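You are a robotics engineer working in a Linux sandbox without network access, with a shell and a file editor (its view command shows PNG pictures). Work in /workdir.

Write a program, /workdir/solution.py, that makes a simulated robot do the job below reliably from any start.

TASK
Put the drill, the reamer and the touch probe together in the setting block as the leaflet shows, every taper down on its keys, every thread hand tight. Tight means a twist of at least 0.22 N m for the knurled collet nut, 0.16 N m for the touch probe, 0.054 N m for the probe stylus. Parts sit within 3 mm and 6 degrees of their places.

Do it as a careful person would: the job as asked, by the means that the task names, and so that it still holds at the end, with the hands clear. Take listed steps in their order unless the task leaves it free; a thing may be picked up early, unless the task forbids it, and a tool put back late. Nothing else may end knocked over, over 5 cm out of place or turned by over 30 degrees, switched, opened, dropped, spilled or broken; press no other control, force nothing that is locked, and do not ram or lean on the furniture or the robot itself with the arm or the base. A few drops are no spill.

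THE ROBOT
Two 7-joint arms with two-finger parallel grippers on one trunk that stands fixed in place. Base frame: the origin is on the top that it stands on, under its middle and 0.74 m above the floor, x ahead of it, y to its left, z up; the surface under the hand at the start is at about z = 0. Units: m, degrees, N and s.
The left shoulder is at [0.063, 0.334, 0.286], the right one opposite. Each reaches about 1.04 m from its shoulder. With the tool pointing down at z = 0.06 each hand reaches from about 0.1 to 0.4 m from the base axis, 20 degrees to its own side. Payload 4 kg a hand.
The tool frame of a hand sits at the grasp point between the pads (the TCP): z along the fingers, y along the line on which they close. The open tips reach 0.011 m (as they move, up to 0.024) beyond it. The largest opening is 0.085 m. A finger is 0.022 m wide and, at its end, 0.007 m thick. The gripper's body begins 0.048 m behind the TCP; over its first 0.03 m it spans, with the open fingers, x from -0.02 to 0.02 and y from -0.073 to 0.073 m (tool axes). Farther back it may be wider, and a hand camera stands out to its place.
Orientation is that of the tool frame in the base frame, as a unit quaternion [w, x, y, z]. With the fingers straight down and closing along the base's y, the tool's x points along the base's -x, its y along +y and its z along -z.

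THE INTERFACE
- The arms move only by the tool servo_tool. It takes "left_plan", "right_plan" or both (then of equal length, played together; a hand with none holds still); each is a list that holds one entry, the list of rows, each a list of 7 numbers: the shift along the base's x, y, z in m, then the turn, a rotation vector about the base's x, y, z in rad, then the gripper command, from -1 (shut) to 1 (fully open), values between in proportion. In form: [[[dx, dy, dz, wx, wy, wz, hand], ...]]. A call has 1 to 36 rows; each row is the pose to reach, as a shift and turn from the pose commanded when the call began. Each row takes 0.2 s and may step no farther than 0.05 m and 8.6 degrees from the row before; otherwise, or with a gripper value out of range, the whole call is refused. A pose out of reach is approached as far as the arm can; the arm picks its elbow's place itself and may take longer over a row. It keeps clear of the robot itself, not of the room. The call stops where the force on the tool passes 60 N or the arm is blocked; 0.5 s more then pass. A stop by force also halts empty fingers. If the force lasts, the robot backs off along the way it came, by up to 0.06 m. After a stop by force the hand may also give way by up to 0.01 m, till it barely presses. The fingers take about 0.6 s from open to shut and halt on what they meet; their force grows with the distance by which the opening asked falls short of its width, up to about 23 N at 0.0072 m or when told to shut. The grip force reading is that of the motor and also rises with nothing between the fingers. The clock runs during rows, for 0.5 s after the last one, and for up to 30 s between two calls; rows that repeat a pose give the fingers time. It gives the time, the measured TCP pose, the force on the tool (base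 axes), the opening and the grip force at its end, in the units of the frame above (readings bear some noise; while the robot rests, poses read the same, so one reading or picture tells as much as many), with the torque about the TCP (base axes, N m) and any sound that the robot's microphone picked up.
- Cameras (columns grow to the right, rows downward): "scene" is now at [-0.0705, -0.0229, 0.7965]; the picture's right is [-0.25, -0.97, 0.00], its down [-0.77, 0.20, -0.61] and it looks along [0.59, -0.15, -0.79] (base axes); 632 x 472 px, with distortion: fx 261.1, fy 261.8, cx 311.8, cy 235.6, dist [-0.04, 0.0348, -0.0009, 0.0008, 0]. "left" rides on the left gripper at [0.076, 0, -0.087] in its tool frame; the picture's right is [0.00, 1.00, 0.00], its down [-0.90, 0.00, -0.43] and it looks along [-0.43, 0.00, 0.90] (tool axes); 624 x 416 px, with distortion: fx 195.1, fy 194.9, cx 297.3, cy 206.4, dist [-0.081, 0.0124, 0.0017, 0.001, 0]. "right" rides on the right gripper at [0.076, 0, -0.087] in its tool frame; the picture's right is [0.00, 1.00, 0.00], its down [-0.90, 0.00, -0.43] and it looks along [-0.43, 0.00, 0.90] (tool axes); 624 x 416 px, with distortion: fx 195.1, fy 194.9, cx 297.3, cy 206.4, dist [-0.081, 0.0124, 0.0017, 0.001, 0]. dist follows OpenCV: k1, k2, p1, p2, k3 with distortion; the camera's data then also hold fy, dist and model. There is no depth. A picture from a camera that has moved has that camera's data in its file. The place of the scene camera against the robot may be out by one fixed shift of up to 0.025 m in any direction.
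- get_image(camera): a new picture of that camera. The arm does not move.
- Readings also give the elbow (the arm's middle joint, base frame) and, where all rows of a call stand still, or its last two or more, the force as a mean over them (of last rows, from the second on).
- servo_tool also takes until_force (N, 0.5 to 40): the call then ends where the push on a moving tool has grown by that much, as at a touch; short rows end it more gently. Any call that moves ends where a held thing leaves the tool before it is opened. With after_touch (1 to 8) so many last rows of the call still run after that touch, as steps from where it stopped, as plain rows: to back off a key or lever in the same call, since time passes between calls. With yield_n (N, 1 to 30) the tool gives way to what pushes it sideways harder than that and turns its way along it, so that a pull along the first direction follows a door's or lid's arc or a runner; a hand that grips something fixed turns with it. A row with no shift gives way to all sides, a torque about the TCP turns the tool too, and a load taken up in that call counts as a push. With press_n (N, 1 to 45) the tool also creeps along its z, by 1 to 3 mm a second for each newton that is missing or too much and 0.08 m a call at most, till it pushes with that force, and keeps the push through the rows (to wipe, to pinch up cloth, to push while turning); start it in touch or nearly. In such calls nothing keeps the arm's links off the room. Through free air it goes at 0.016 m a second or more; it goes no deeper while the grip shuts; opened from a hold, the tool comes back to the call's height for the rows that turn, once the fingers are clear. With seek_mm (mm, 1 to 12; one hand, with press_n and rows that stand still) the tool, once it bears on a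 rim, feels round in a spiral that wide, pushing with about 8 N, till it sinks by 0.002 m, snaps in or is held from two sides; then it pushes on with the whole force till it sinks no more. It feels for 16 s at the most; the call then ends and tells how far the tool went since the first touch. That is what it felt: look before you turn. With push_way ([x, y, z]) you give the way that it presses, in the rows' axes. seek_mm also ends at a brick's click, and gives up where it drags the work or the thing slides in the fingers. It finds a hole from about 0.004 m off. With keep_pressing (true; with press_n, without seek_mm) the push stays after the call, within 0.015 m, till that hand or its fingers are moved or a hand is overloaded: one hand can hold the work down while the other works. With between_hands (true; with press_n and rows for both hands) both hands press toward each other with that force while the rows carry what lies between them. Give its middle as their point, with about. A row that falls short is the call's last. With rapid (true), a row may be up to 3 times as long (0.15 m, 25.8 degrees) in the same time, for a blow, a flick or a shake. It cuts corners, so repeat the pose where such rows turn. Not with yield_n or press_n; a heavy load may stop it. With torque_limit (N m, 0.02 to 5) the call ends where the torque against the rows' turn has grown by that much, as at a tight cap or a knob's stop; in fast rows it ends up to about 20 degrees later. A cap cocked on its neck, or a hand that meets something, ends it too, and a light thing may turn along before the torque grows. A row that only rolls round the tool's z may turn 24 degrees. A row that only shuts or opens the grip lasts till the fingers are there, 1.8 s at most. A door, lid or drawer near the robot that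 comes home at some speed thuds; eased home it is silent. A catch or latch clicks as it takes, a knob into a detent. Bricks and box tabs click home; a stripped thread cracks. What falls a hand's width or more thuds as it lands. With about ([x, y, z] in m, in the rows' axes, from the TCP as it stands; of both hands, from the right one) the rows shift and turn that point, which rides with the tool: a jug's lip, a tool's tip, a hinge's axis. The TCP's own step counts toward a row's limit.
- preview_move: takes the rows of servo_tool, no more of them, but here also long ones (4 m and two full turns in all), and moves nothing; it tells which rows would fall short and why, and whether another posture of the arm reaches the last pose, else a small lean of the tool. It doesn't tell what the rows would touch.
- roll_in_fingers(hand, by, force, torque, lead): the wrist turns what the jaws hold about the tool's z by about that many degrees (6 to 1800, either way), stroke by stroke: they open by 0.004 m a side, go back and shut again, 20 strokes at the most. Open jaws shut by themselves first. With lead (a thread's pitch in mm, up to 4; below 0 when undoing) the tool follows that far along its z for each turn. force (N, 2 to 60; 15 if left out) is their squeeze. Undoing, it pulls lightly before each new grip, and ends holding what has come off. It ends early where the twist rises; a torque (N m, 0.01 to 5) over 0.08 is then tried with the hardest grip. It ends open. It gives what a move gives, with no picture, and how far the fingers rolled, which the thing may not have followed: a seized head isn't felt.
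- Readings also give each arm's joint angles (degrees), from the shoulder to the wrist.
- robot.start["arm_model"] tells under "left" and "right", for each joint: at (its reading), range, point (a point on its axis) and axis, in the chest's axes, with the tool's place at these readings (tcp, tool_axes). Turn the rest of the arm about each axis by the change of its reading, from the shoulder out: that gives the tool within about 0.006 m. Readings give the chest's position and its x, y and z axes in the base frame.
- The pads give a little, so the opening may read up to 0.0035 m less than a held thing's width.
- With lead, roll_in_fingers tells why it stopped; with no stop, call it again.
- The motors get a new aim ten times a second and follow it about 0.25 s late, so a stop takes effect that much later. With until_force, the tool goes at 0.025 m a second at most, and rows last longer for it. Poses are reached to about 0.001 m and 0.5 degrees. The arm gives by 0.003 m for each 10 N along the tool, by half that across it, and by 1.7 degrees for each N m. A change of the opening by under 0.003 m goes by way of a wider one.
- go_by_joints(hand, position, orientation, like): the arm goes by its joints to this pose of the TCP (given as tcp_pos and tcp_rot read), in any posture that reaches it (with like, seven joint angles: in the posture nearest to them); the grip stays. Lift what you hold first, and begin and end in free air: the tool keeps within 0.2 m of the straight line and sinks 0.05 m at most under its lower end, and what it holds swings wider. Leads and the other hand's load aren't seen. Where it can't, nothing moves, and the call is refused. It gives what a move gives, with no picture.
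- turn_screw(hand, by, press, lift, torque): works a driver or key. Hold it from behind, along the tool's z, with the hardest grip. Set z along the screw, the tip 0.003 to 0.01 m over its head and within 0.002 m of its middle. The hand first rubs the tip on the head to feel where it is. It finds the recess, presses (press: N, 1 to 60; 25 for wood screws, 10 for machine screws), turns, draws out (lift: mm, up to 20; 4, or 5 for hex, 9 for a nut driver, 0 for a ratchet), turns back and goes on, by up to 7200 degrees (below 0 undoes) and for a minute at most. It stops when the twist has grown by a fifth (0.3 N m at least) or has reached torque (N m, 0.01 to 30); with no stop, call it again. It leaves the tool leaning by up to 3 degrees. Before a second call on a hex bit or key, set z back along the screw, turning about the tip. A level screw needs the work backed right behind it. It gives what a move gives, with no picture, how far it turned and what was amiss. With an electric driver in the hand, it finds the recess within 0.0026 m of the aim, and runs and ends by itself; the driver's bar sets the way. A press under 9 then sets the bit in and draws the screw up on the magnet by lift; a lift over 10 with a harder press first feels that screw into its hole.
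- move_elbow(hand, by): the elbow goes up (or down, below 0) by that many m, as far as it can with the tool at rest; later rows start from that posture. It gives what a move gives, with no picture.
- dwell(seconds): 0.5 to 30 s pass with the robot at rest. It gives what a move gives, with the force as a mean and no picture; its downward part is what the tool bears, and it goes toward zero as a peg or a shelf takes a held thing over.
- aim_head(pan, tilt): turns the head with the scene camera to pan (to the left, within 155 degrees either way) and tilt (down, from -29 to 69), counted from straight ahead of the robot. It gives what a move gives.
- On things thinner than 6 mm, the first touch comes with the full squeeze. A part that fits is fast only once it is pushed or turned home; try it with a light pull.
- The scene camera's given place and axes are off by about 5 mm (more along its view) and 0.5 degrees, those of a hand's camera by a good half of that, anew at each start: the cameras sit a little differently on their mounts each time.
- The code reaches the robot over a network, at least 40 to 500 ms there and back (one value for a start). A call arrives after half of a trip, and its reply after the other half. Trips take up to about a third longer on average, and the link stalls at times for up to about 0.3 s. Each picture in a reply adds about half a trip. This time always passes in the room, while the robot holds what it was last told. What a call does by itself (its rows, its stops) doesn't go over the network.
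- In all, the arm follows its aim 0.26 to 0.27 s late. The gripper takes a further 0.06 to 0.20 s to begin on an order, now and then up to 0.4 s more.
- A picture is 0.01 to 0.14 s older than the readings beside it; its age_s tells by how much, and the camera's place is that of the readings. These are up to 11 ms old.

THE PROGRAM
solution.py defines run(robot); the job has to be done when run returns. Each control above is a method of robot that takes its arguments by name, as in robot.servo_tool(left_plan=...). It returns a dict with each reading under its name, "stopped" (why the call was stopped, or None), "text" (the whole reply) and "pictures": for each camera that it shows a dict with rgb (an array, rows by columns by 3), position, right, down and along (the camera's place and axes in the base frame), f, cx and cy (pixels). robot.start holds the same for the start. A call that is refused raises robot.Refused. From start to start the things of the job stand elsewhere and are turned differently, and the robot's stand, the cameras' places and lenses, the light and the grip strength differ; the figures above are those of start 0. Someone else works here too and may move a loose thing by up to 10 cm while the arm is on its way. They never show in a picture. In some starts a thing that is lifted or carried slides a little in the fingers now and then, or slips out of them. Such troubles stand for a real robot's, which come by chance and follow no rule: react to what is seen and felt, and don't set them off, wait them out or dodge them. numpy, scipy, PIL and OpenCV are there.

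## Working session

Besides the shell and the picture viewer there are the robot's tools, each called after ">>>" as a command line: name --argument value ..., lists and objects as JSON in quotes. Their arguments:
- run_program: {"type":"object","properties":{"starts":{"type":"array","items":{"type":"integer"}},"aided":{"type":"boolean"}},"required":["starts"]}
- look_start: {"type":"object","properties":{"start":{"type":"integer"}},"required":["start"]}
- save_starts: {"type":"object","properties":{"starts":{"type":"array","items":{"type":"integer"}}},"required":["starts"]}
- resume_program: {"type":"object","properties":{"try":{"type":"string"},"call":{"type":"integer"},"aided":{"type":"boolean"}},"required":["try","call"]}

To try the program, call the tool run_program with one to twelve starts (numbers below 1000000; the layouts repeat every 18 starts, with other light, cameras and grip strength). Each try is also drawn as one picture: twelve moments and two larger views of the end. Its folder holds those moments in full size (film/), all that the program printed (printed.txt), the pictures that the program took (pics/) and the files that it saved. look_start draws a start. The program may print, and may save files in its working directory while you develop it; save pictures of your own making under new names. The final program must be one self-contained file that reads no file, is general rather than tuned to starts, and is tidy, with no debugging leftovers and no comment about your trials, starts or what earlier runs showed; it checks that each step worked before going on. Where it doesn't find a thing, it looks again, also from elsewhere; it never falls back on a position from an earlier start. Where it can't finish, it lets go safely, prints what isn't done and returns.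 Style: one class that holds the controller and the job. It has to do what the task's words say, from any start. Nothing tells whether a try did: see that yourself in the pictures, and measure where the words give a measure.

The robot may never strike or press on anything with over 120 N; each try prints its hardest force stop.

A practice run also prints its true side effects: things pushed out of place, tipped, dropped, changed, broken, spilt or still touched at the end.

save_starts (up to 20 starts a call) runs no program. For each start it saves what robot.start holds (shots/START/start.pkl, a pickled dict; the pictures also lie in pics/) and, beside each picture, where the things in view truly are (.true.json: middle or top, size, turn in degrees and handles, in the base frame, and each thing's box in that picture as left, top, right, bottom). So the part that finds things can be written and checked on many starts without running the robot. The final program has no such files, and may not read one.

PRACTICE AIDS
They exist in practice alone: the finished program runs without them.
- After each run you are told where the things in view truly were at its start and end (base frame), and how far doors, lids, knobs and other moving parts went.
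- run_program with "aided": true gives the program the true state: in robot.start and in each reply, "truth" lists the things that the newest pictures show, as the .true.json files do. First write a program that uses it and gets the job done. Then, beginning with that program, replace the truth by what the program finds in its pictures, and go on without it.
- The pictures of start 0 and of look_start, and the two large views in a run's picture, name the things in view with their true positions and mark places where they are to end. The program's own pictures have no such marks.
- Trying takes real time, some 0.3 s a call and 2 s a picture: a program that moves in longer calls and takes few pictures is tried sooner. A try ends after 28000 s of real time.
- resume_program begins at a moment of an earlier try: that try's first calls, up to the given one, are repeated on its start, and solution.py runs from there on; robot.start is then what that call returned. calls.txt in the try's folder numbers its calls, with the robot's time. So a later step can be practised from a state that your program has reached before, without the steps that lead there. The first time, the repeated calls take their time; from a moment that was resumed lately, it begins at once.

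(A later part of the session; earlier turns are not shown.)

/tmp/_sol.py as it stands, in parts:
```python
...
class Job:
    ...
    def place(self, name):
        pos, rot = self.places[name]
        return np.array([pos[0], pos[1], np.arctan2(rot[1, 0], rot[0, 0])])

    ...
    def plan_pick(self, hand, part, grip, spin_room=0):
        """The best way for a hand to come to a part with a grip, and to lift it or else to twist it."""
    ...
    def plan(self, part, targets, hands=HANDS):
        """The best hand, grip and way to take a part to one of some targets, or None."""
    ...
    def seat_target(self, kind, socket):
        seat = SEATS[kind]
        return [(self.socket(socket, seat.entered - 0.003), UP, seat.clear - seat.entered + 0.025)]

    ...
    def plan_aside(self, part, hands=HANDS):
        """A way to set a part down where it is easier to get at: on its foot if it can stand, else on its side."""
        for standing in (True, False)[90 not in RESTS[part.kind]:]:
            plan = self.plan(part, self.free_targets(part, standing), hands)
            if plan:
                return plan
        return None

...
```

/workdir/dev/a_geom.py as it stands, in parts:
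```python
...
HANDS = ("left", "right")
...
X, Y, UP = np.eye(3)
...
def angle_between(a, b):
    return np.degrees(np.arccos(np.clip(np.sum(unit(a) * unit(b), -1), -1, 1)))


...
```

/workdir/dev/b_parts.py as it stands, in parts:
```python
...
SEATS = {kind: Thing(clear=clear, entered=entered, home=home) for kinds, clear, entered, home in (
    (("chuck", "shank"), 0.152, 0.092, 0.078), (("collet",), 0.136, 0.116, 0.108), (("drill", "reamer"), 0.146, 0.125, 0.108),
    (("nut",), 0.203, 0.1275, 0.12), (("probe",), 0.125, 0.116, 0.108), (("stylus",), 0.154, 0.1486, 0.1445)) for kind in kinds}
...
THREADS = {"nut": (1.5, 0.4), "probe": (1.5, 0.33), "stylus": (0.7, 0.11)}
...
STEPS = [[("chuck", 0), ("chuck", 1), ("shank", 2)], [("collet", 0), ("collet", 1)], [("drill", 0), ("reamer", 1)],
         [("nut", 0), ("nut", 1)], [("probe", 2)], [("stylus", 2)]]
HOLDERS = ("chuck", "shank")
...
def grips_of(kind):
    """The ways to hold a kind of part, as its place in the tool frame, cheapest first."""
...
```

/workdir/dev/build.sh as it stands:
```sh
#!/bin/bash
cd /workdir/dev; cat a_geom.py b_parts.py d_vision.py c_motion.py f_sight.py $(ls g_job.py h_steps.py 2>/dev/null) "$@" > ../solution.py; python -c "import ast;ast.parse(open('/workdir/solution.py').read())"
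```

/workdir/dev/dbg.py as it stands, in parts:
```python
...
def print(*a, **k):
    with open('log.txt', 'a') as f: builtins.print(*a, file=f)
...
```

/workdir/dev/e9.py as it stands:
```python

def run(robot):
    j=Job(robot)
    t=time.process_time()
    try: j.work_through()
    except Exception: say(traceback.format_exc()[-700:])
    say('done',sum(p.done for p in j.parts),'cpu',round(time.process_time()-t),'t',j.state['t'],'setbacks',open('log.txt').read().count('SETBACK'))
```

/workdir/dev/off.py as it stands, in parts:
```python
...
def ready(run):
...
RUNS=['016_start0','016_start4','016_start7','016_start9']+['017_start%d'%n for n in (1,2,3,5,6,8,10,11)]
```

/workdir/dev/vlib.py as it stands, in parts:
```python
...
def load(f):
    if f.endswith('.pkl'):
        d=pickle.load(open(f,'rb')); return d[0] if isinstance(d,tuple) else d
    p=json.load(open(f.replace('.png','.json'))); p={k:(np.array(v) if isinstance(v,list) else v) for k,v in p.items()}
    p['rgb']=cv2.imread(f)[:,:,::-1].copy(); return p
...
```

```bash
cd /workdir/dev; cat d_vision.py; cat off.py
```

```text
# ---------------------------------------------------------------- pictures

BLURS = (0.0, 1.3, 2.8)
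STREAKS = 10


def ramp(value, low, high):
    return np.clip((value - low) / (high - low), 0, 1)


def make_view(picture):
    """An undistorted picture with its map of edge directions."""
    height, width = picture["rgb"].shape[:2]
    lens = np.array([[picture["f"], 0, picture["cx"]], [0, picture.get("fy", picture["f"]), picture["cy"]], [0, 0, 1]])
    source = cv2.initUndistortRectifyMap(lens, np.array(picture.get("dist", np.zeros(5)), float), None, lens,
                                         (width, height), cv2.CV_32FC1)
    rgb = cv2.remap(np.float32(picture["rgb"]), *source, cv2.INTER_CUBIC, borderMode=cv2.BORDER_REPLICATE).clip(0, 255)
    soft = cv2.GaussianBlur(rgb, (0, 0), 0.6)
    gx, gy = cv2.Scharr(soft, cv2.CV_32F, 1, 0), cv2.Scharr(soft, cv2.CV_32F, 0, 1)
    xx, yy, xy = (gx * gx).sum(-1), (gy * gy).sum(-1), (gx * gy).sum(-1)
    floor = 12 * np.percentile(xx + yy, 40) + 3 * (0.6 * np.median(rgb[:height // 2])) ** 2
    shading = cv2.morphologyEx(cv2.blur(xx + yy, (3, 3)), cv2.MORPH_OPEN, np.ones((9, 9)))
    scale = cv2.dilate(xx + yy, np.ones((5, 5))) + np.float32(floor) + 4 * np.minimum(shading, np.float32(2 * floor))
    edges = np.dstack([(xx - yy) / scale, 2 * xy / scale])
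    view = Thing(rgb=rgb, lens=lens, size=(width, height), hidden=np.zeros((height, width), np.uint8),
                 told=(np.array(picture["position"], float),
                       Rotation.from_matrix([picture["right"], picture["down"], picture["along"]]).as_matrix()),
                 edges=edges)
    mount(view, np.zeros(6))
    return view


def mount(view, error):
    """Sets the camera's place from the told one and the shift and turn of its mount."""
    eye, axes = view.told
    view.eye, view.axes = eye + error[:3] @ axes, from_rotvec(error[3:]) @ axes
    view.matrix = view.lens @ view.axes


def project(view, points):
    """Pixels and depths of points."""
    p = (points - view.eye) @ view.matrix.T
    return p[..., :2] / np.maximum(p[..., 2:], 1e-3), p[..., 2]


def sample(image, u, v):
    u, v = np.atleast_2d(np.float32(u), np.float32(v))
    return cv2.remap(image, u, v, cv2.INTER_LINEAR)


def cover(view, solids, grow=2):
    """A mask of the pixels that solids take up."""
    mask = np.zeros(view.size[::-1], np.uint8)
    ring = np.linspace(0, 2 * np.pi, 16, endpoint=False)[:, None]
    for kind, centre, frame, half in solids:
        steps = np.linspace(-1, 1, 2 if norm(half) < 0.03 else 9)
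        if kind == "box":
            points = centre + (np.stack(np.meshgrid(steps, steps, steps), -1).reshape(-1, 3) * half) @ frame.T
        else:
            a, b = across(frame)
            points = centre + half[0] * (np.cos(ring) * a + np.sin(ring) * b) + steps[:, None, None] * half[1] * frame
        pixels, depth = project(view, points.reshape(-1, 3))
        if np.sum(depth > 0.012) > 2:
            cv2.fillConvexPoly(mask, cv2.convexHull(np.int32(pixels[depth > 0.012].round().clip(-9999, 9999))), 1)
    return cv2.dilate(mask, np.ones((2 * grow + 1, 2 * grow + 1))) if grow else mask


def gripper_solids(pos, rot, opening):
    """The fingers and the palm, as far as the hand's own camera sees them."""
    tip, half = tip_reach(opening), opening / 2
    solids = [box(pos + rot @ (0, 0, -0.087), rot, (0.021, 0.045, 0.036))]
    for side in (-1, 1):
        knuckle = np.array([0, side * (half + 0.012), tip - 0.047])
        solids.append(box(pos + rot @ (0, side * (half + 0.006), tip - 0.02), rot, (0.0125, 0.0075, 0.0215)))
        for root, thick in (((0, side * 0.012, -0.085), 0.02), ((0, side * 0.05, -0.1), 0.017)):
            a, b = knuckle + (0, side * (0.02 - thick) * 4, 0), np.array(root)
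            solids.append(box(pos + rot @ (a + b) / 2, rot @ swing(UP, unit(a - b)), (thick, 0.008, norm(a - b) / 2 + 0.008)))
    return solids


def paint(view, middle, solids):
    """Maps of the colours of the job, judged against the bare table round a spot."""
    grid = np.stack(np.meshgrid(np.linspace(-0.3, 0.3, 61), np.linspace(-0.3, 0.3, 61), [0]), -1).reshape(-1, 3) + middle
    pixels, depth = project(view, grid)
    bare = (sample(np.float32((1 - view.hidden) * (1 - cover(view, solids))), *pixels.T)[0] > 0.99) & (depth > 0.03)
    tones = sample(view.rgb, *pixels.T)[0][bare] if bare.sum() > 30 else view.rgb[view.hidden == 0]
    grey = np.ptp(tones, axis=-1) < 0.25 * tones.max(-1)
    view.table = np.median(tones[grey] if grey.any() else tones, 0)
    red, green, blue = np.log((cv2.GaussianBlur(view.rgb, (0, 0), 0.5) + 8) / (view.table + 8)).transpose(2, 0, 1)
    level, warm, yellow = (red + green + blue) / 3, red - green, green - blue
    plain = ramp(np.hypot(warm, yellow), 0.35, 0.2)
    black = ramp(level, -0.4, -0.7) * ramp(np.hypot(warm, yellow), 0.45, 0.25)
    white = ramp(level / max(np.percentile(level, 99.5), 0.1), 0.3, 0.75) * plain
    view.colours = np.float32(np.vstack([
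        black, white, ramp(warm, 0.25, 0.5) * ramp(yellow, 0.35, 0.2),
        ramp(warm, 0.15, 0.4) * ramp(yellow, 0.15, 0.35), ramp(yellow, 0.25, 0.55) * ramp(warm, 0.5, 0.35),
        ramp(warm, -0.1, -0.25), (1 - black) * plain]))


def unmask(views, solids, plates=()):
    """Opens the views for matching wherever neither the robot, nor these solids, nor the rims of plates are seen."""
    for view in views:
        view.open = np.float32((1 - view.hidden) * (1 - cover(view, solids, 1)))
        view.tints = view.colours.copy()
        for _, centre, rot, half in plates:
            top = cover(view, [box(centre + half[2] * UP, rot, half * (1, 1, 0) - (0.002, 0.002, 0))], 0)
            whole = cover(view, [box(centre, rot, half)], 2)
            view.open *= 1 - whole + cv2.erode(top, np.ones((3, 3)))
            black = view.tints[:view.size[1]]
            black[top > 0] = np.minimum(black[top > 0], 0.35)
        view.open[:2], view.open[-2:], view.open[:, :2], view.open[:, -2:] = 0, 0, 0, 0
        edges = view.edges * view.open[..., None]
        view.maps = [np.dstack([cv2.GaussianBlur(edges, (0, 0), s) * np.float32(np.hypot(1, s)) if s else edges, view.open])
                     for s in BLURS]


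# ---------------------------------------------------------------- patterns: edge points and colour spots of a thing

@lru_cache(None)
def section(kind):
    """The profile of a round thing in m, and a raster of its inside."""
    profile = np.array(PROFILES[kind.removeprefix("sunk ")], float)
    raster = np.zeros((700, 140), np.uint8)
    cv2.fillPoly(raster, [np.int32(np.round((profile[:, 1::-1] + (0, 70)) * 4))], 1)
    return profile[:, 0] * MM, profile[:, 1] * MM, profile[:, 2].astype(int), cv2.erode(raster, np.ones((3, 3)))


def two_groups(lengthwise):
    return np.float32(np.c_[lengthwise, ~lengthwise] / len(lengthwise))


def middle_of(kind):
    h = section(kind)[0]
    return (h.min() + h.max()) / 2


@lru_cache(None)
def round_pattern(kind, angle, distance, count):
    """What a round thing on the z axis shows to an eye in the xz plane; a "sunk" one lacks its hidden end."""
    h, r, colour, raster = section(kind)
    eye = distance * np.array([np.sin(np.radians(angle)), 0, np.cos(np.radians(angle))]) + middle_of(kind) * UP
    dh, dr = np.roll(h, -1) - h, np.roll(r, -1) - r
    length = np.hypot(dh, dr)
    phi = np.linspace(-np.pi, np.pi, 72, endpoint=False)
    out, round_about = np.stack([np.cos(phi), np.sin(phi), 0 * phi], -1), np.stack([-np.sin(phi), np.cos(phi), 0 * phi], -1)
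    edges, spots, lowest = [], [], SUNK[kind[5:]] if kind.startswith("sunk ") else -1
    for i in range(len(h)):
        rim = r[i] * out + h[i] * UP
        normals = [(dh[k] * out - dr[k] * UP) / length[k] for k in (i - 1, i)]
        facing = [np.sum(n * (eye - rim), -1) > 0 for n in normals]
        crease = 1.0 if colour[i - 1] != colour[i] else 0.5 * ramp(angle_between(*[n[0] for n in normals]), 20, 60)
        weight = np.where(facing[0] != facing[1], 1.0, crease * facing[0])
        edges.append(np.c_[rim, round_about, weight * r[i] * phi[37]])
        shares = (np.arange(int(length[i] / 0.002) + 1) + 0.5) / (int(length[i] / 0.002) + 1)
        for s in shares:
            hs, rs, piece = h[i] + s * dh[i], r[i] + s * dr[i], length[i] / len(shares)
            ring = rs * out + hs * UP
            slant = np.sum(normals[1] * unit(eye - ring), -1)
            spots.append(np.c_[ring, np.full(72, colour[i]), rs * piece * np.maximum(slant - 0.15, 0)])
            if colour[i] == STEEL and dh[i] > 0.02:
                along = (dr[i] * out + dh[i] * UP) / length[i]
                edges.append(np.c_[ring, along, STREAKS * rs * piece * np.maximum(slant - 0.15, 0)])
            graze = (rs + dr[i] / dh[i] * (eye[2] - hs)) / max(eye[0], 1e-6) if dh[i] > 0 and rs > 0 else 2
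            for side in (-1, 1) if abs(graze) < 1 else ():
                radial = np.array([graze, side * np.sqrt(1 - graze ** 2), 0])
                edges.append([[*(rs * radial + hs * UP), *((dr[i] * radial + dh[i] * UP) / length[i]), piece]])

    def thinned(rows, number):
        rows = rows[(rows[:, -1] > 0) & (rows[:, 2] > lowest)]
        ray = rows[:, None, :3] + unit(eye - rows[:, None, :3]) * np.linspace(0.04, 1, 50)[:, None] ** 2 * 0.11
        inside = sample(raster, np.hypot(ray[..., 0], ray[..., 1]) * 4000, ray[..., 2] * 4000 + 280)
        rows = rows[~inside.any(-1)]
        total = np.cumsum(rows[:, -1])
        return rows[np.searchsorted(total, (np.arange(number) + 0.5) / number * total[-1])]

    edges = np.concatenate(edges)
    edges[:, 6] *= norm(np.cross(edges[:, 3:6], unit(eye - edges[:, :3])))
    edges, spots = thinned(edges, count), thinned(np.concatenate(spots), count // 2 + 1)
    steel = spots[:, 3] == STEEL
    return Thing(points=edges[:, :3], tangents=edges[:, 3:6], spots=spots[:, :3], colours=spots[:, 3],
                 gains=np.where(steel, 0.5, 2.0), bases=np.where(steel, -0.4, -0.8),
                 groups=two_groups(np.abs(edges[:, 5]) > 0.01))


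def flat_pattern(lines, patches):
    """A pattern from straight edges (from, to, count) and patches (centre, half sizes, counts, colour, sign)."""
    points = np.concatenate([np.linspace(a, b, n + 2)[1:-1] for a, b, n in lines])
    tangents = np.concatenate([np.tile(unit(np.subtract(b, a)), (n, 1)) for a, b, n in lines])
    rows = []
    for centre, half, counts, colour, sign in patches:
        steps = [(np.arange(n) + 0.5) / n * 2 - 1 for n in counts]
        rows += [(*(centre + np.multiply(half, s)), colour, sign) for s in product(*steps)]
    rows = np.array(rows)
    return Thing(points=points, tangents=tangents, spots=rows[:, :3], colours=rows[:, 3], gains=2 * rows[:, 4],
                 bases=-np.maximum(rows[:, 4], 0), groups=two_groups(np.abs(tangents[:, 0]) > 0.7))


def rectangle(x, y, z, counts):
    corners = [(-x, -y, z), (x, -y, z), (x, y, z), (-x, y, z)]
    return [(corners[i], corners[(i + 1) % 4], counts[i % 2]) for i in range(4)]


def circle(x, y, z, radius, count):
    corners = [(x + radius * np.cos(a), y + radius * np.sin(a), z) for a in np.linspace(0, 2 * np.pi, count + 1)]
    return [(a, b, 1) for a, b in zip(corners, corners[1:])]


def surround(x, y, counts, colour):
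    return ([((0, s * y, 0), (x, 0, 0), (counts[0], 1, 1), colour, -1) for s in (-1, 1)]
            + [((s * x, 0, 0), (0, y, 0), (1, counts[1], 1), colour, -1) for s in (-1, 1)])


def on_leaflet(x, s):
    return np.array([x, -0.023, 0.1325]) + s * LEAFLET[:, 2]


PATTERNS = {
    "block": flat_pattern(
        rectangle(0.15, 0.04, 0.012, (14, 4)) + [line for x in SOCKETS for line in circle(x, 0, 0.078, 0.017, 12)],
        [((x, 0, 0.012), (0.012, 0.045, 0), (2, 4, 1), TEAL, 1) for x in (-0.138, -0.05, 0.05, 0.138)]
        + [((x + s * 0.022, 0, 0.084), (0, 0.006, 0), (1, 3, 1), ORANGE, 1) for x in SOCKETS for s in (-1, 1)]
        + surround(0.165, 0.055, (10, 3), TEAL)),
    "carrier": flat_pattern(
        rectangle(0.05, 0.115, 0.008, (6, 12)),
        [((0.021 * np.cos(a), y + 0.021 * np.sin(a), 0.074), (0, 0, 0), (1, 1, 1), RED, 1) for y in CUPS for a in np.arange(12) * 0.524]
        + [((0, 0, 0.008), (0.08, 0.115, 0), (2, 8, 1), BLACK, 1)] + surround(0.062, 0.128, (3, 6), BLACK)),
    "board": flat_pattern(
        rectangle(0.05, 0.09, 0.022, (8, 16)),
        [((0, 0, 0.022), (0.052, 0.094, 0), (4, 8, 1), WHITE, 1)] + surround(0.068, 0.108, (6, 10), WHITE)),
    "leaflet": flat_pattern(
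        [(on_leaflet(*a), on_leaflet(*b), 16) for a, b in (((-0.21, -0.151), (0.21, -0.151)), ((0.21, -0.151), (0.21, 0.151)),
                                                        ((0.21, 0.151), (-0.21, 0.151)), ((-0.21, 0.151), (-0.21, -0.151)))],
        [(on_leaflet(0, s), (0.21, 0, 0), (10, 1, 1), WHITE, 1) for s in np.linspace(-0.135, 0.135, 7)]
        + [(on_leaflet(x, s), (0, 0, 0), (1, 1, 1), WHITE, -1) for x in (-0.235, 0.235) for s in np.linspace(-0.13, 0.13, 7)]
        + [((0, -0.115, 0), (0.21, 0, 0), (12, 1, 1), WHITE, -1)]),
}


def match(view, pattern, pos, frames, level):
    """For many poses: how well lengthwise edges, cross edges and colours agree, then how much of each is in view."""
    turned = np.float32(view.matrix @ frames).transpose(1, 0, 2)
    origin = np.float32((pos - view.eye) @ view.matrix.T).T[..., None]
    u, v, w = turned @ np.float32(np.concatenate([pattern.points, pattern.spots]).T) + origin
    w = np.maximum(w, np.float32(0.005))
    u, v, n = u / w, v / w, len(pattern.points)
    found = sample(view.maps[level], u, v)
    du, dv, dw = turned @ np.float32(pattern.tangents.T)
    du, dv = du - u[:, :n] * dw, dv - v[:, :n] * dw
    edge = (found[:, :n, 0] * (dv * dv - du * du) - found[:, :n, 1] * 2 * du * dv) / (du * du + dv * dv + 1e-6)
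    seen = found[:, n:, 2]
    colour = sample(view.tints, u[:, n:], v[:, n:] + pattern.colours * view.size[1]) * pattern.gains + pattern.bases
    return np.c_[edge @ pattern.groups, (colour * seen).mean(-1), found[:, :n, 2] @ pattern.groups, seen.mean(-1)]


def match_round(view, kind, pos, axis, level, count, about=None):
    """The same for poses of a round thing; with about, one pose's pattern serves for all."""
    sight = view.eye - pos - middle_of(kind) * axis
    side = unit(np.cross(axis, sight) + 1e-9)
    frames = np.stack([np.cross(side, axis), side, axis], -1)
    if about is None:
        keys = np.c_[np.round(angle_between(axis, sight) / 12) * 12, np.full(len(pos), 0.4)]
    else:
        sight = view.eye - about[0] - middle_of(kind) * about[1]
        keys = np.tile((np.round(angle_between(about[1], sight) / 4) * 4, np.exp(np.round(np.log(norm(sight)) * 2) / 2)), (len(pos), 1))
    sums = np.zeros((len(pos), 6))
    for angle in np.unique(keys[:, 0]):
        rows = np.flatnonzero(keys[:, 0] == angle)
        for some in np.array_split(rows, len(rows) // 4000 + 1):
            sums[some] = match(view, round_pattern(kind, angle, keys[0, 1], count), pos[some], frames[some], level)
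    return sums


def climb(score, start, spread, levels, tries=90):
    """Searches round a start for the values with the best score, in ever smaller steps."""
    random = np.random.default_rng(1)
    mean, root = np.array(start, float), np.diag(np.array(spread, float))
    for level in levels:
        steps = random.normal(size=(tries // 2, len(mean))) @ root.T
        steps = np.concatenate([steps, -steps])
        best = steps[np.argsort(-score(mean + steps, level))[:tries // 7]]
        mean = mean + best.mean(0)
        root = np.linalg.cholesky(0.5 * best.T @ best / len(best) + 0.5 * np.cov(best.T) + 0.04 * root @ root.T)
    return mean


def peaks(values, scores, apart, most):
    """The best rows of values that differ from each other by more than apart in some column."""
    order, kept = np.argsort(-scores)[:3000], []
    while len(order) and len(kept) < most:
        kept.append(values[order[0]])
        order = order[(np.abs(values[order] - kept[-1]) > apart).any(-1)]
    return kept


def ground_grid(middle, rot, half_x, half_y, step):
    x, y = np.meshgrid(np.arange(-half_x, half_x + step / 2, step), np.arange(-half_y, half_y + step / 2, step))
    return middle + x[..., None] * rot[:, 0] + y[..., None] * rot[:, 1]


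def seen_at(view, image, points):
    """The values of one of a view's maps at points of the room."""
    pixels, depth = project(view, points)
    return (sample(image, pixels[..., 0], pixels[..., 1]) * (depth > 0.02)).reshape(points.shape[:-1])


def colour_map(view, colour):
    return view.colours[colour * view.size[1]:(colour + 1) * view.size[1]] * view.open


def merit(sums, doubt, tint):
    """Edges and colours as one score. What is hardly in view scores low, and so do edges that all run one way."""
    along, cross, colour, seen_along, seen_cross, seen = sums.T
    edges = seen_along + seen_cross + doubt
    return (along + cross - np.abs(along * seen_cross - cross * seen_along) / edges) / edges + tint * colour / (seen + doubt)


def fixture_score(name, views, values, level):
    """How well a fixture fits the views at each (x, y, turn)."""
    sums = 0
    for view in views:
        sums = sums + np.concatenate([match(view, PATTERNS[name], some * (1, 1, 0), spin(UP, some[:, 2]), level)
                                      for some in np.array_split(values, len(values) // 3000 + 1)])
    return merit(sums, 0.2 * np.sqrt(len(views)), 1)


def find_fixture(name, views, places, turns):
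    """The best (x, y, turn) of a fixture among places and turns, and its score."""
    values = np.array([(x, y, a) for x, y, _ in places for a in turns])
    if not len(values):
        return None, 0
    scores = fixture_score(name, views, values, 2)
    fits = np.array([climb(partial(fixture_score, name, views), start, (0.008, 0.008, 0.05), (2, 2, 2, 1, 1, 1, 0, 0))
                     for start in peaks(values, scores, (0.03, 0.03, 0.3), 4)])
    scores = fixture_score(name, views, fits, 1)
    return fits[np.argmax(scores)], scores.max()


def sags(kind, axis):
    """How far below its middle each rim of a round thing reaches when its axis points one way or another."""
    h, r = section(kind)[:2]
    rise = np.asarray(axis)[..., 2:]
    return r * np.sqrt(np.maximum(1 - rise ** 2, 0)) - (h - middle_of(kind)) * rise


def bustle(views, points):
    """How rich in edges the views are at some points."""
    edges, seen = np.sum([[seen_at(view, cv2.GaussianBlur(image, (0, 0), 2.5), points)
                           for image in (norm(view.maps[0][..., :2]), view.open)] for view in views], 0)
    return edges / (seen + 0.15 * np.sqrt(len(views)))


def part_sums(kind, views, pos, axis, level, count, about=None):
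    """Matches poses of a part in several views; near views weigh more."""
    sums = np.zeros((len(pos), 6))
    for view in views:
        weight = 1 if about is None else np.clip(0.3 / norm(view.eye - about[0]), 0.3, 2) ** 2
        sums += weight * match_round(view, kind, pos, axis, level, count, about)
    return sums


def judge(kind, views, pos, axis, doubt=1.0):
    """The score of one pose of a part."""
    return merit(part_sums(kind, views, pos[None], axis[None], 0, 160, (pos, axis)), doubt, 0.25)[0]


def in_sight(kind, view, pos, axis):
    """The share of a part that a view would show."""
    return match_round(view, kind, pos[None], axis[None], 0, 160, (pos, axis))[0, 3:5].sum()


def fit_part(kind, views, pos, axis, freedoms, levels, penalty=None):
    """Refines a pose; each freedom is a shift of the middle and a change of the axis, of the size to be expected."""
    freedoms, middle = np.array(freedoms, float), middle_of(kind)
    views = [view for view in views if in_sight(kind, view, pos, axis) > 0.05]

    def poses(values):
        change = values @ freedoms
        axes = unit(axis + change[..., 3:])
        return pos + middle * (axis - axes) + change[..., :3], axes

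    def score(values, level):
        sums = part_sums(kind, views, *poses(values), level, 160, poses(values.mean(0)))
        cost = 0.0005 * np.sum(values ** 2, -1) + (penalty(*poses(values)) if penalty else 0)
        return merit(sums, 0.5, 0.12 + 0.15 * level) - cost

    return poses(climb(score, np.zeros(len(freedoms)), np.ones(len(freedoms)), levels, 28 * len(freedoms)))


def slide(kind, views, pos, axis):
    """The best of the poses near that of a lying part, mostly along its length."""
    side = across(axis)[0]
    rises = [0] + [rise - np.degrees(np.arcsin(axis[2])) for rise in RESTS[kind] if abs(rise) < 90]
    steps = np.array(list(product(np.linspace(-1, 1, 13), np.linspace(-0.004, 0.004, 5), np.linspace(-10, 10, 5), set(np.round(rises)))))
    axes = turn(UP, steps[:, 2]) @ turn(side, -steps[:, 3]) @ axis
    places = (pos + middle_of(kind) * (axis - axes) + steps[:, 1:2] * side + (sags(kind, axes).max(-1) - sags(kind, axis).max())[:, None] * UP
              + steps[:, :1] * np.cross(side, UP) * 0.14 * np.ptp(section(kind)[0]))
    best = np.argmax(merit(part_sums(kind, views, places, axes, 1, 100, (pos, axis)), 0.5, 0.25))
    return places[best], axes[best]


def shifts(directions, size):
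    return [(*(size * d), 0, 0, 0) for d in directions]


def leans(directions, size):
    return [(0, 0, 0, *(size * d)) for d in directions]


def fit_loose(kind, views, pos, axis, spread, levels):
    """Refines the pose of a part that stands or lies about."""
    def unlikely(p, a):
        air = p[:, 2] + middle_of(kind) * a[:, 2] - sags(kind, a).max(-1)
        return 40 * np.maximum(-air, 0) + 0.01 * ramp(air, 0, 0.002)

    if upright(axis):
        return fit_part(kind, views, pos, axis, shifts((X, Y), spread), levels)
    return fit_part(kind, views, pos, axis, shifts((X, Y, UP), spread) + leans(across(axis), 25 * spread), levels, unlikely)
"""offline helpers: from off import *"""
import sys,time,os; sys.path.insert(0,'/workdir/dev')
from vlib import load,sheet,pickle,json,glob
for f in ('a_geom.py','b_parts.py','d_vision.py','c_motion.py','f_sight.py','g_job.py'):
    if os.path.exists('/workdir/dev/'+f): pass
_src=''.join(open('/workdir/dev/'+f).read() for f in ('a_geom.py','b_parts.py','d_vision.py','c_motion.py','f_sight.py','g_job.py') if os.path.exists('/workdir/dev/'+f))
open('/tmp/_sol.py','w').write(_src); exec(compile(_src,'/tmp/_sol.py','exec'))
np.set_printoptions(precision=4, suppress=True, linewidth=200)
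_d=open('/workdir/dev/dbg.py').read(); exec(_d[_d.index('_NAMES='):])
def show(view,s=1):
    return cv2.resize(np.uint8(view.rgb[:,:,::-1]),None,fx=s,fy=s,interpolation=cv2.INTER_CUBIC)
def dots(im,view,P,col=(0,255,0),s=1,r=1):
    uv,d=project(view,np.asarray(P).reshape(-1,3))
    for (u,v) in (uv[d>0.01]+0.5)*s-0.5:
        if abs(u)<1e4 and abs(v)<1e4: cv2.circle(im,(int(u*16),int(v*16)),int(r*16),col,-1,cv2.LINE_AA,4)
def outline(view,kind,pos,axis,n=160):
    sight=view.eye-pos-middle_of(kind)*axis; side=unit(np.cross(axis,sight)+1e-9); F=np.stack([np.cross(side,axis),side,axis],-1)
    p=round_pattern(kind,np.round(angle_between(axis,sight)),round(norm(sight),2),n); return pos+p.points@F.T
def zoom(view,P,half,size,draw=()):
    uv,d=project(view,np.asarray(P,float)); s=size/(2*half/d*view.lens[0,0]); M=np.array([[s,0,size/2-s*uv[0]],[0,s,size/2-s*uv[1]]])
    im=cv2.warpAffine(np.uint8(view.rgb[:,:,::-1]),M,(size,size),flags=cv2.INTER_CUBIC)
    for Q,col in draw:
        for u,v in project(view,Q)[0]@M[:,:2].T+M[:,2]:
            if abs(u)<1e4 and abs(v)<1e4: cv2.circle(im,(int(u*16),int(v*16)),12,col,-1,cv2.LINE_AA,4)
    return im
def quat(q): return Rotation.from_quat([*q[1:],q[0]]).as_matrix()
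class _R: pass
def replay(run,upto=99,calibrated=True):
    """Job + views from the dumps of a run"""
    n=int(run.split('start')[1]); fs=sorted(glob.glob(f'/workdir/runs/{run}/v*.pkl'))[:upto]
    ds=[pickle.load(open(f,'rb')) for f in fs]
    r=_R(); r.start=dict(ds[0][1]); r.start['pictures']={d[2]:d[0] for d in ds[:3]}
    j=Job(r); views=[j.view_of(d[2],d[0]) for d in ds[:3]]; j.find_block(views); truth={}
    views=[]
    for d in ds:
        j.state.update(d[1])
        if d[2]!='scene': views.append(j.view_of(d[2],d[0]))
        for t in d[1].get('truth',[]): truth[(t['name'],round(t['centre'][0],2),round(t['centre'][1],2))]=t
    j.state['truth']=list(truth.values())
    return j,views,list(truth.values())
NAMES={'chuck':'collet chuck','shank':'probe shank','collet':'collet','nut':'knurled collet nut','probe':'touch probe','drill':'twist drill','reamer':'reamer','stylus':'probe stylus'}
def err(kind,pos,axis,truth):
    m=pos+middle_of(kind)*axis
    ts=[t for t in truth if t['name']==NAMES[kind]]
    if not ts: return None
    t=min(ts,key=lambda t:norm(m-t['centre']))
    return ((m-t['centre'])*1000).round(1).tolist(), round(float(angle_between(axis,UP))),t['tilt']
def ready(run):
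    j,views,truth=replay(run)
    f=f'/tmp/{run}.cal'
    if not os.path.exists(f):
        j.find_fixtures(views); j.calibrate(views); j.find_fixtures(views,0.036); pickle.dump((j.places,j.mounts),open(f,'wb'))
    places,j.mounts=pickle.load(open(f,'rb'))
    for k,(p,R) in places.items(): j.put(k,np.array([p[0],p[1],np.radians(bearing(R[:,0]))]))
    for v in views: mount(v,j.mounts[v.camera]); paint(v,j.work,j.things())
    j.focus(views)
    return j,views,truth
def true_fit(j,views,t):
    kind=[k for k in NAMES if NAMES[k]==t['name']][0]
    if t['tilt']<3: return kind,np.array(t['centre'])-middle_of(kind)*UP,UP
    axes=turn(UP,np.arange(0,360,5))@turn(Y,t['tilt']-90)@X; pos=np.array(t['centre'])-middle_of(kind)*axes
    i=np.argmax(merit(part_sums(kind,views,pos,axes,1,160),1,.3))
    return kind,*fit_loose(kind,views,pos[i],axes[i],0.002,(1,1,0,0,0,0))

RUNS=['016_start0','016_start4','016_start7','016_start9']+['017_start%d'%n for n in (1,2,3,5,6,8,10,11)]
```

```bash
cd /workdir/dev; cat > t14.py <<'E'
from off import *
for run in sys.argv[1:] or RUNS:
    j,views,truth=ready(run); j.parts=pickle.load(open(f'/tmp/{run}.parts','rb'))
    for p in j.parts:
        for k,v in dict(last=None,socket=None,grip=None,tight=False,done=False,twists=0).items():
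            if not hasattr(p,k): setattr(p,k,v)
    print(run, 'block', j.place('block'))
    for step in STEPS:
        for kind,socket in step:
            t=time.process_time()
            loose=[p for p in j.parts if p.kind==kind and p.socket is None and p.pos is not None]
            plans=[(pl,p) for p in loose if (pl:=j.plan(p,j.seat_target(kind,socket)))]
            t1=time.process_time()-t
            if plans:
                pl,p=min(plans,key=lambda x:x[0].total); j.active=pl.hand
                msg=f'{pl.hand} tilt {pl.grip.tilt} gc {pl.grip.cost:.1f} open {1000*(pl.opening-pl.grip.width):.0f} tot {pl.total:.1f} parttilt {angle_between(p.axis,UP):.0f}'
            else:
                p=loose[0]; t=time.process_time(); pl=j.plan_aside(p)
                msg=f'NONE parttilt {angle_between(p.axis,UP):.0f} aside: '+(f'{pl.hand} {pl.grip.tilt} {pl.total:.1f}' if pl else 'NONE')+f' {time.process_time()-t:.1f}s'
            p.socket=socket; p.pos=j.socket(socket,SEATS[kind].home); p.axis=UP
            rg=''
            if kind in (*HOLDERS,*THREADS):
                grip=next(g for g in grips_of(kind) if g.tilt==0)
                rg=[ (lambda r: r and round(float(r.cost),1))(j.plan_pick(h,p,grip,180 if kind in HOLDERS else 20)) for h in HANDS]
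            print('  ',kind,socket,msg,f'cpu {t1:.1f}',rg,flush=True)
E
(timeout 560 python t14.py 016_start0 016_start4 016_start7 > /tmp/a.txt 2>&1 &  timeout 560 python t14.py 016_start9 017_start1 017_start2 > /tmp/b.txt 2>&1; wait); cat /tmp/a.txt /tmp/b.txt
```

```text
block 0.5673667644667745
016_start0 block [ 0.3435 -0.223  -0.7866]
   chuck 0 right tilt 75 gc 0.9 open 20 tot 5.2 parttilt 89 cpu 6.0 [0.7, 1.1]
   chuck 1 NONE parttilt 93 aside: NONE 0.3s cpu 0.3 [0.6, 1.1]
   shank 2 right tilt 55 gc 0.0 open 20 tot 1.7 parttilt 75 cpu 0.7 [None, 1.1]
   collet 0 right tilt 0 gc 0.0 open 20 tot 0.8 parttilt 0 cpu 0.4 
   collet 1 left tilt 0 gc 0.0 open 20 tot 1.9 parttilt 0 cpu 0.2 
   drill 0 right tilt 0 gc 0.0 open 20 tot 1.6 parttilt 0 cpu 0.1 
   reamer 1 right tilt 0 gc 0.0 open 20 tot 0.4 parttilt 0 cpu 0.1 
   nut 0 left tilt 0 gc 0.0 open 20 tot 1.9 parttilt 0 cpu 0.9 [2.0, 1.7]
   nut 1 left tilt 20 gc 1.3 open 20 tot 2.1 parttilt 0 cpu 0.3 [0.5, 0.2]
   probe 2 left tilt 20 gc 1.3 open 20 tot 2.1 parttilt 0 cpu 0.4 [None, 0.2]
   stylus 2 right tilt 0 gc 0.0 open 20 tot 2.7 parttilt 0 cpu 0.3 [None, 0.2]
block 0.4438666998801285
016_start4 block [ 0.2853  0.2492 -1.5705]
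   chuck 0 left tilt 65 gc 0.6 open 20 tot 2.2 parttilt 89 cpu 7.0 [0.8, None]
   chuck 1 right tilt 75 gc 0.9 open 20 tot 4.9 parttilt 90 cpu 4.5 [0.4, 1.0]
   shank 2 left tilt 65 gc 0.6 open 20 tot 3.9 parttilt 74 cpu 1.9 [0.3, 0.9]
   collet 0 left tilt 0 gc 0.0 open 20 tot 1.7 parttilt 0 cpu 2.1 
   collet 1 right tilt 20 gc 1.3 open 20 tot 3.2 parttilt 0 cpu 1.4 
   drill 0 left tilt 0 gc 0.0 open 20 tot 1.8 parttilt 0 cpu 0.4 
   reamer 1 left tilt 0 gc 0.0 open 20 tot 0.5 parttilt 0 cpu 0.1 
   nut 0 left tilt 0 gc 0.0 open 20 tot 0.7 parttilt 0 cpu 1.4 [2.0, None]
   nut 1 left tilt 35 gc 1.6 open 20 tot 2.5 parttilt 0 cpu 1.4 [0.3, 0.6]
   probe 2 right tilt 0 gc 0.0 open 20 tot 2.1 parttilt 0 cpu 0.5 [0.2, 0.6]
   stylus 2 right tilt 0 gc 0.0 open 20 tot 2.1 parttilt 0 cpu 1.0 [0.2, 0.6]
block 0.7115270590167901
016_start7 block [ 0.3777 -0.1882 -0.786 ]
   chuck 0 left tilt 55 gc 1.4 open 20 tot 5.8 parttilt 78 cpu 13.0 [0.8, 0.3]
   chuck 1 right tilt 75 gc 3.3 open 20 tot 7.4 parttilt 93 cpu 6.2 [0.7, 0.3]
   shank 2 right tilt 75 gc 2.3 open 20 tot 3.7 parttilt 74 cpu 3.3 [None, 0.4]
   collet 0 right tilt 0 gc 0.0 open 20 tot 0.5 parttilt 0 cpu 5.9 
   collet 1 right tilt 20 gc 3.7 open 20 tot 7.8 parttilt 84 cpu 5.3 
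   drill 0 right tilt 0 gc 0.0 open 20 tot 0.7 parttilt 0 cpu 0.2 
   reamer 1 right tilt 0 gc 0.0 open 20 tot 0.5 parttilt 0 cpu 0.2 
   nut 0 right tilt 0 gc 0.0 open 20 tot 0.7 parttilt 0 cpu 0.6 [2.1, 1.8]
   nut 1 right tilt 0 gc 0.0 open 20 tot 0.7 parttilt 0 cpu 0.2 [0.6, 0.3]
   probe 2 right tilt 20 gc 1.3 open 20 tot 1.8 parttilt 0 cpu 0.6 [None, 0.3]
   stylus 2 right tilt 0 gc 0.0 open 20 tot 1.5 parttilt 0 cpu 0.4 [None, 0.3]
block 0.4905856428292219
016_start9 block [ 0.3078 -0.1876 -0.7862]
   chuck 0 left tilt 65 gc 0.6 open 20 tot 2.6 parttilt 95 cpu 7.8 [0.8, 0.6]
   chuck 1 right tilt 75 gc 0.9 open 20 tot 5.1 parttilt 89 cpu 5.8 [0.8, 0.6]
   shank 2 right tilt 55 gc 1.4 open 20 tot 6.8 parttilt 88 cpu 7.4 [0.6, 0.5]
   collet 0 right tilt 0 gc 0.0 open 20 tot 0.5 parttilt 0 cpu 1.0 
   collet 1 left tilt 0 gc 0.0 open 20 tot 2.2 parttilt 0 cpu 0.7 
   drill 0 right tilt 0 gc 0.0 open 20 tot 1.7 parttilt 0 cpu 0.2 
   reamer 1 right tilt 0 gc 0.0 open 20 tot 0.5 parttilt 0 cpu 0.2 
   nut 0 left tilt 0 gc 0.0 open 20 tot 2.0 parttilt 0 cpu 1.5 [2.1, 1.7]
   nut 1 left tilt 0 gc 0.0 open 20 tot 0.8 parttilt 0 cpu 0.2 [0.6, 0.2]
   probe 2 left tilt 0 gc 0.0 open 20 tot 1.0 parttilt 0 cpu 0.2 [0.6, 0.2]
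   stylus 2 right tilt 0 gc 0.0 open 20 tot 3.1 parttilt 0 cpu 1.2 [0.6, 0.2]
block 0.5756734590373264
017_start1 block [ 0.3779 -0.1873 -0.7856]
   chuck 0 left tilt 65 gc 0.6 open 20 tot 2.0 parttilt 91 cpu 7.6 [0.8, 0.6]
   chuck 1 right tilt 75 gc 2.3 open 20 tot 9.5 parttilt 85 cpu 3.5 [0.7, 0.6]
   shank 2 right tilt 65 gc 0.6 open 20 tot 2.0 parttilt 80 cpu 1.0 [None, 0.7]
   collet 0 left tilt 0 gc 0.0 open 20 tot 2.1 parttilt 0 cpu 1.2 
   collet 1 left tilt 0 gc 0.0 open 20 tot 2.1 parttilt 0 cpu 0.5 
   drill 0 right tilt 0 gc 0.0 open 20 tot 1.7 parttilt 0 cpu 0.2 
   reamer 1 right tilt 0 gc 0.0 open 20 tot 0.5 parttilt 0 cpu 0.2 
   nut 0 right tilt 0 gc 0.0 open 20 tot 0.6 parttilt 0 cpu 0.8 [2.1, 1.7]
   nut 1 right tilt 20 gc 1.3 open 20 tot 1.9 parttilt 0 cpu 0.6 [0.6, 0.2]
   probe 2 right tilt 35 gc 1.6 open 20 tot 2.4 parttilt 0 cpu 0.7 [None, 0.2]
   stylus 2 right tilt 0 gc 0.0 open 20 tot 1.6 parttilt 0 cpu 0.3 [None, 0.2]
block 0.6732300429572887
017_start2 block [ 0.3777 -0.1865 -0.7864]
   chuck 0 left tilt 75 gc 0.9 open 20 tot 3.7 parttilt 91 cpu 12.4 [0.8, 0.9]
   chuck 1 right tilt 75 gc 4.1 open 20 tot 8.8 parttilt 89 cpu 7.7 [0.7, 0.8]
   shank 2 right tilt 45 gc 0.3 open 20 tot 3.3 parttilt 74 cpu 6.0 [1.6, 0.9]
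   collet 0 right tilt 0 gc 0.0 open 20 tot 0.5 parttilt 0 cpu 1.0 
   collet 1 left tilt 0 gc 0.0 open 20 tot 2.2 parttilt 0 cpu 0.6 
   drill 0 right tilt 0 gc 0.0 open 20 tot 1.8 parttilt 0 cpu 0.2 
   reamer 1 right tilt 0 gc 0.0 open 20 tot 0.6 parttilt 0 cpu 0.2 
   nut 0 right tilt 0 gc 0.0 open 20 tot 0.5 parttilt 0 cpu 0.7 [2.0, 1.8]
   nut 1 right tilt 0 gc 0.0 open 20 tot 1.3 parttilt 0 cpu 0.3 [0.5, 0.3]
   probe 2 right tilt 0 gc 0.0 open 20 tot 0.6 parttilt 0 cpu 0.2 [None, 0.3]
   stylus 2 right tilt 0 gc 0.0 open 20 tot 1.7 parttilt 0 cpu 0.4 [None, 0.3]
```

```bash
cd /workdir/dev; ./build.sh dbg.py e9.py
```

```text
(no output)
```

>>> run_program --starts '[1,9]' --aided true

```text
start 1: the program ran to its end; ended at 234 s after 78 calls; force stops 0; side effects: none; picture: runs/018_start1/film.png
truly, at the start (base frame, m): collet chuck middle [0.279, -0.034, 0.022], turned 151.0 degrees; collet middle [0.344, -0.229, 0.017], turned -37.0 degrees; collet chuck middle [0.418, -0.06, 0.023], turned 138.0 degrees; collet middle [0.138, -0.202, 0.017], turned 2.0 degrees; twist drill middle [0.552, -0.342, 0.049], turned -19.0 degrees; reamer middle [0.533, -0.399, 0.042], turned -19.0 degrees; probe shank middle [0.371, 0.14, 0.018], turned -69.0 degrees; knurled collet nut middle [0.309, -0.315, 0.014], turned 99.0 degrees; knurled collet nut middle [0.4, -0.509, 0.014], turned 89.0 degrees; touch probe middle [0.186, -0.295, 0.021], turned -110.0 degrees; probe stylus middle [0.513, -0.456, 0.043], turned -19.0 degrees; tool board middle [0.532, -0.399, 0.011], turned -19.0 degrees; taper carrier middle [0.246, 0.039, 0.037], turned -71.0 degrees
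truly, at the end (base frame, m): collet chuck middle [0.308, -0.117, 0.073], turned 135.0 degrees; collet middle [0.344, -0.229, 0.017], turned -37.0 degrees; collet chuck middle [0.51, -0.046, 0.02], turned -161.0 degrees; collet middle [0.138, -0.202, 0.017], turned 2.0 degrees; twist drill middle [0.552, -0.342, 0.049], turned -19.0 degrees; reamer middle [0.533, -0.399, 0.042], turned -19.0 degrees; probe shank middle [0.371, 0.14, 0.018], turned -69.0 degrees; knurled collet nut middle [0.309, -0.315, 0.014], turned 99.0 degrees; knurled collet nut middle [0.4, -0.509, 0.014], turned 89.0 degrees; touch probe middle [0.186, -0.295, 0.021], turned -110.0 degrees; probe stylus middle [0.513, -0.456, 0.043], turned -19.0 degrees; taper carrier middle [0.246, 0.039, 0.037], turned -71.0 degrees
review
    if sum(in_sight(self.shape(part), view, part.pos, part.axis) for view in views if norm(view.eye - part.pos) < 0.4) > 1.4:
       ~~~^^^^^^^^^^^^^^^^^^^^^^^^^^^^^^^^^^^^^^^^^^^^^^^^^^^^^^^^^^^^^^^^^^^^^^^^^^^^^^^^^^^^^^^^^^^^^^^^^^^^^^^^^^^^
  File "solution.py", line 1360, in <genexpr>
    if sum(in_sight(self.shape(part), view, part.pos, part.axis) for view in views if norm(view.eye - part.pos) < 0.4) > 1.4:
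                    ~~~~~~~~~~^^^^^^
  File "solution.py", line 1348, in shape
    return "sunk " * (in_board or part.socket is not None) + part.kind
           ~~~~~~~~^~~~~~~~~~~~~~~~~~~~~~~~~~~~~~~~~~~~~~~
TypeError: can't multiply sequence by non-int of type 'numpy.bool'

done 1 cpu 55 t 233.1 setbacks 0

start 9: the program ran to its end; ended at 605 s after 227 calls; force stops 0; side effects: none; picture: runs/018_start9/film.png
truly, at the start (base frame, m): collet chuck middle [0.186, 0.155, 0.023], turned 60.0 degrees; collet middle [0.439, 0.003, 0.017], turned 164.0 degrees; collet chuck middle [0.373, -0.171, 0.024], turned 135.0 degrees; collet middle [0.026, -0.151, 0.017], turned -178.0 degrees; twist drill middle [0.398, -0.42, 0.049], turned -54.0 degrees; reamer middle [0.349, -0.456, 0.042], turned -54.0 degrees; probe shank middle [0.216, -0.043, 0.023], turned 124.0 degrees; knurled collet nut middle [0.223, -0.246, 0.014], turned 8.0 degrees; knurled collet nut middle [0.311, -0.301, 0.014], turned -38.0 degrees; touch probe middle [0.364, -0.035, 0.021], turned -174.0 degrees; probe stylus middle [0.301, -0.491, 0.043], turned -54.0 degrees; tool board middle [0.349, -0.456, 0.011], turned -54.0 degrees; leaflet middle [0.706, -0.291, 0.133], turned -61.0 degrees; taper carrier middle [0.178, 0.011, 0.037], turned -41.0 degrees
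truly, at the end (base frame, m): collet chuck middle [0.307, -0.187, 0.073], turned 137.0 degrees; collet middle [0.237, -0.117, 0.125], turned 179.0 degrees; collet chuck middle [0.237, -0.117, 0.073], turned 135.0 degrees; collet middle [0.307, -0.186, 0.125], turned -147.0 degrees; twist drill middle [0.398, -0.42, 0.049], turned -54.0 degrees; reamer middle [0.349, -0.456, 0.042], turned -54.0 degrees; probe shank middle [0.378, -0.258, 0.068], turned -44.0 degrees; knurled collet nut middle [0.223, -0.246, 0.014], turned 8.0 degrees; knurled collet nut middle [0.311, -0.301, 0.014], turned -38.0 degrees; touch probe middle [0.364, -0.035, 0.021], turned -174.0 degrees; probe stylus middle [0.301, -0.491, 0.043], turned -54.0 degrees; tool board middle [0.349, -0.456, 0.011], turned -54.0 degrees; leaflet middle [0.706, -0.291, 0.133], turned -61.0 degrees
review
    if sum(in_sight(self.shape(part), view, part.pos, part.axis) for view in views if norm(view.eye - part.pos) < 0.4) > 1.4:
       ~~~^^^^^^^^^^^^^^^^^^^^^^^^^^^^^^^^^^^^^^^^^^^^^^^^^^^^^^^^^^^^^^^^^^^^^^^^^^^^^^^^^^^^^^^^^^^^^^^^^^^^^^^^^^^^
  File "solution.py", line 1360, in <genexpr>
    if sum(in_sight(self.shape(part), view, part.pos, part.axis) for view in views if norm(view.eye - part.pos) < 0.4) > 1.4:
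                    ~~~~~~~~~~^^^^^^
  File "solution.py", line 1348, in shape
    return "sunk " * (in_board or part.socket is not None) + part.kind
           ~~~~~~~~^~~~~~~~~~~~~~~~~~~~~~~~~~~~~~~~~~~~~~~
TypeError: can't multiply sequence by non-int of type 'numpy.bool'

done 5 cpu 111 t 604.5 setbacks 9
```

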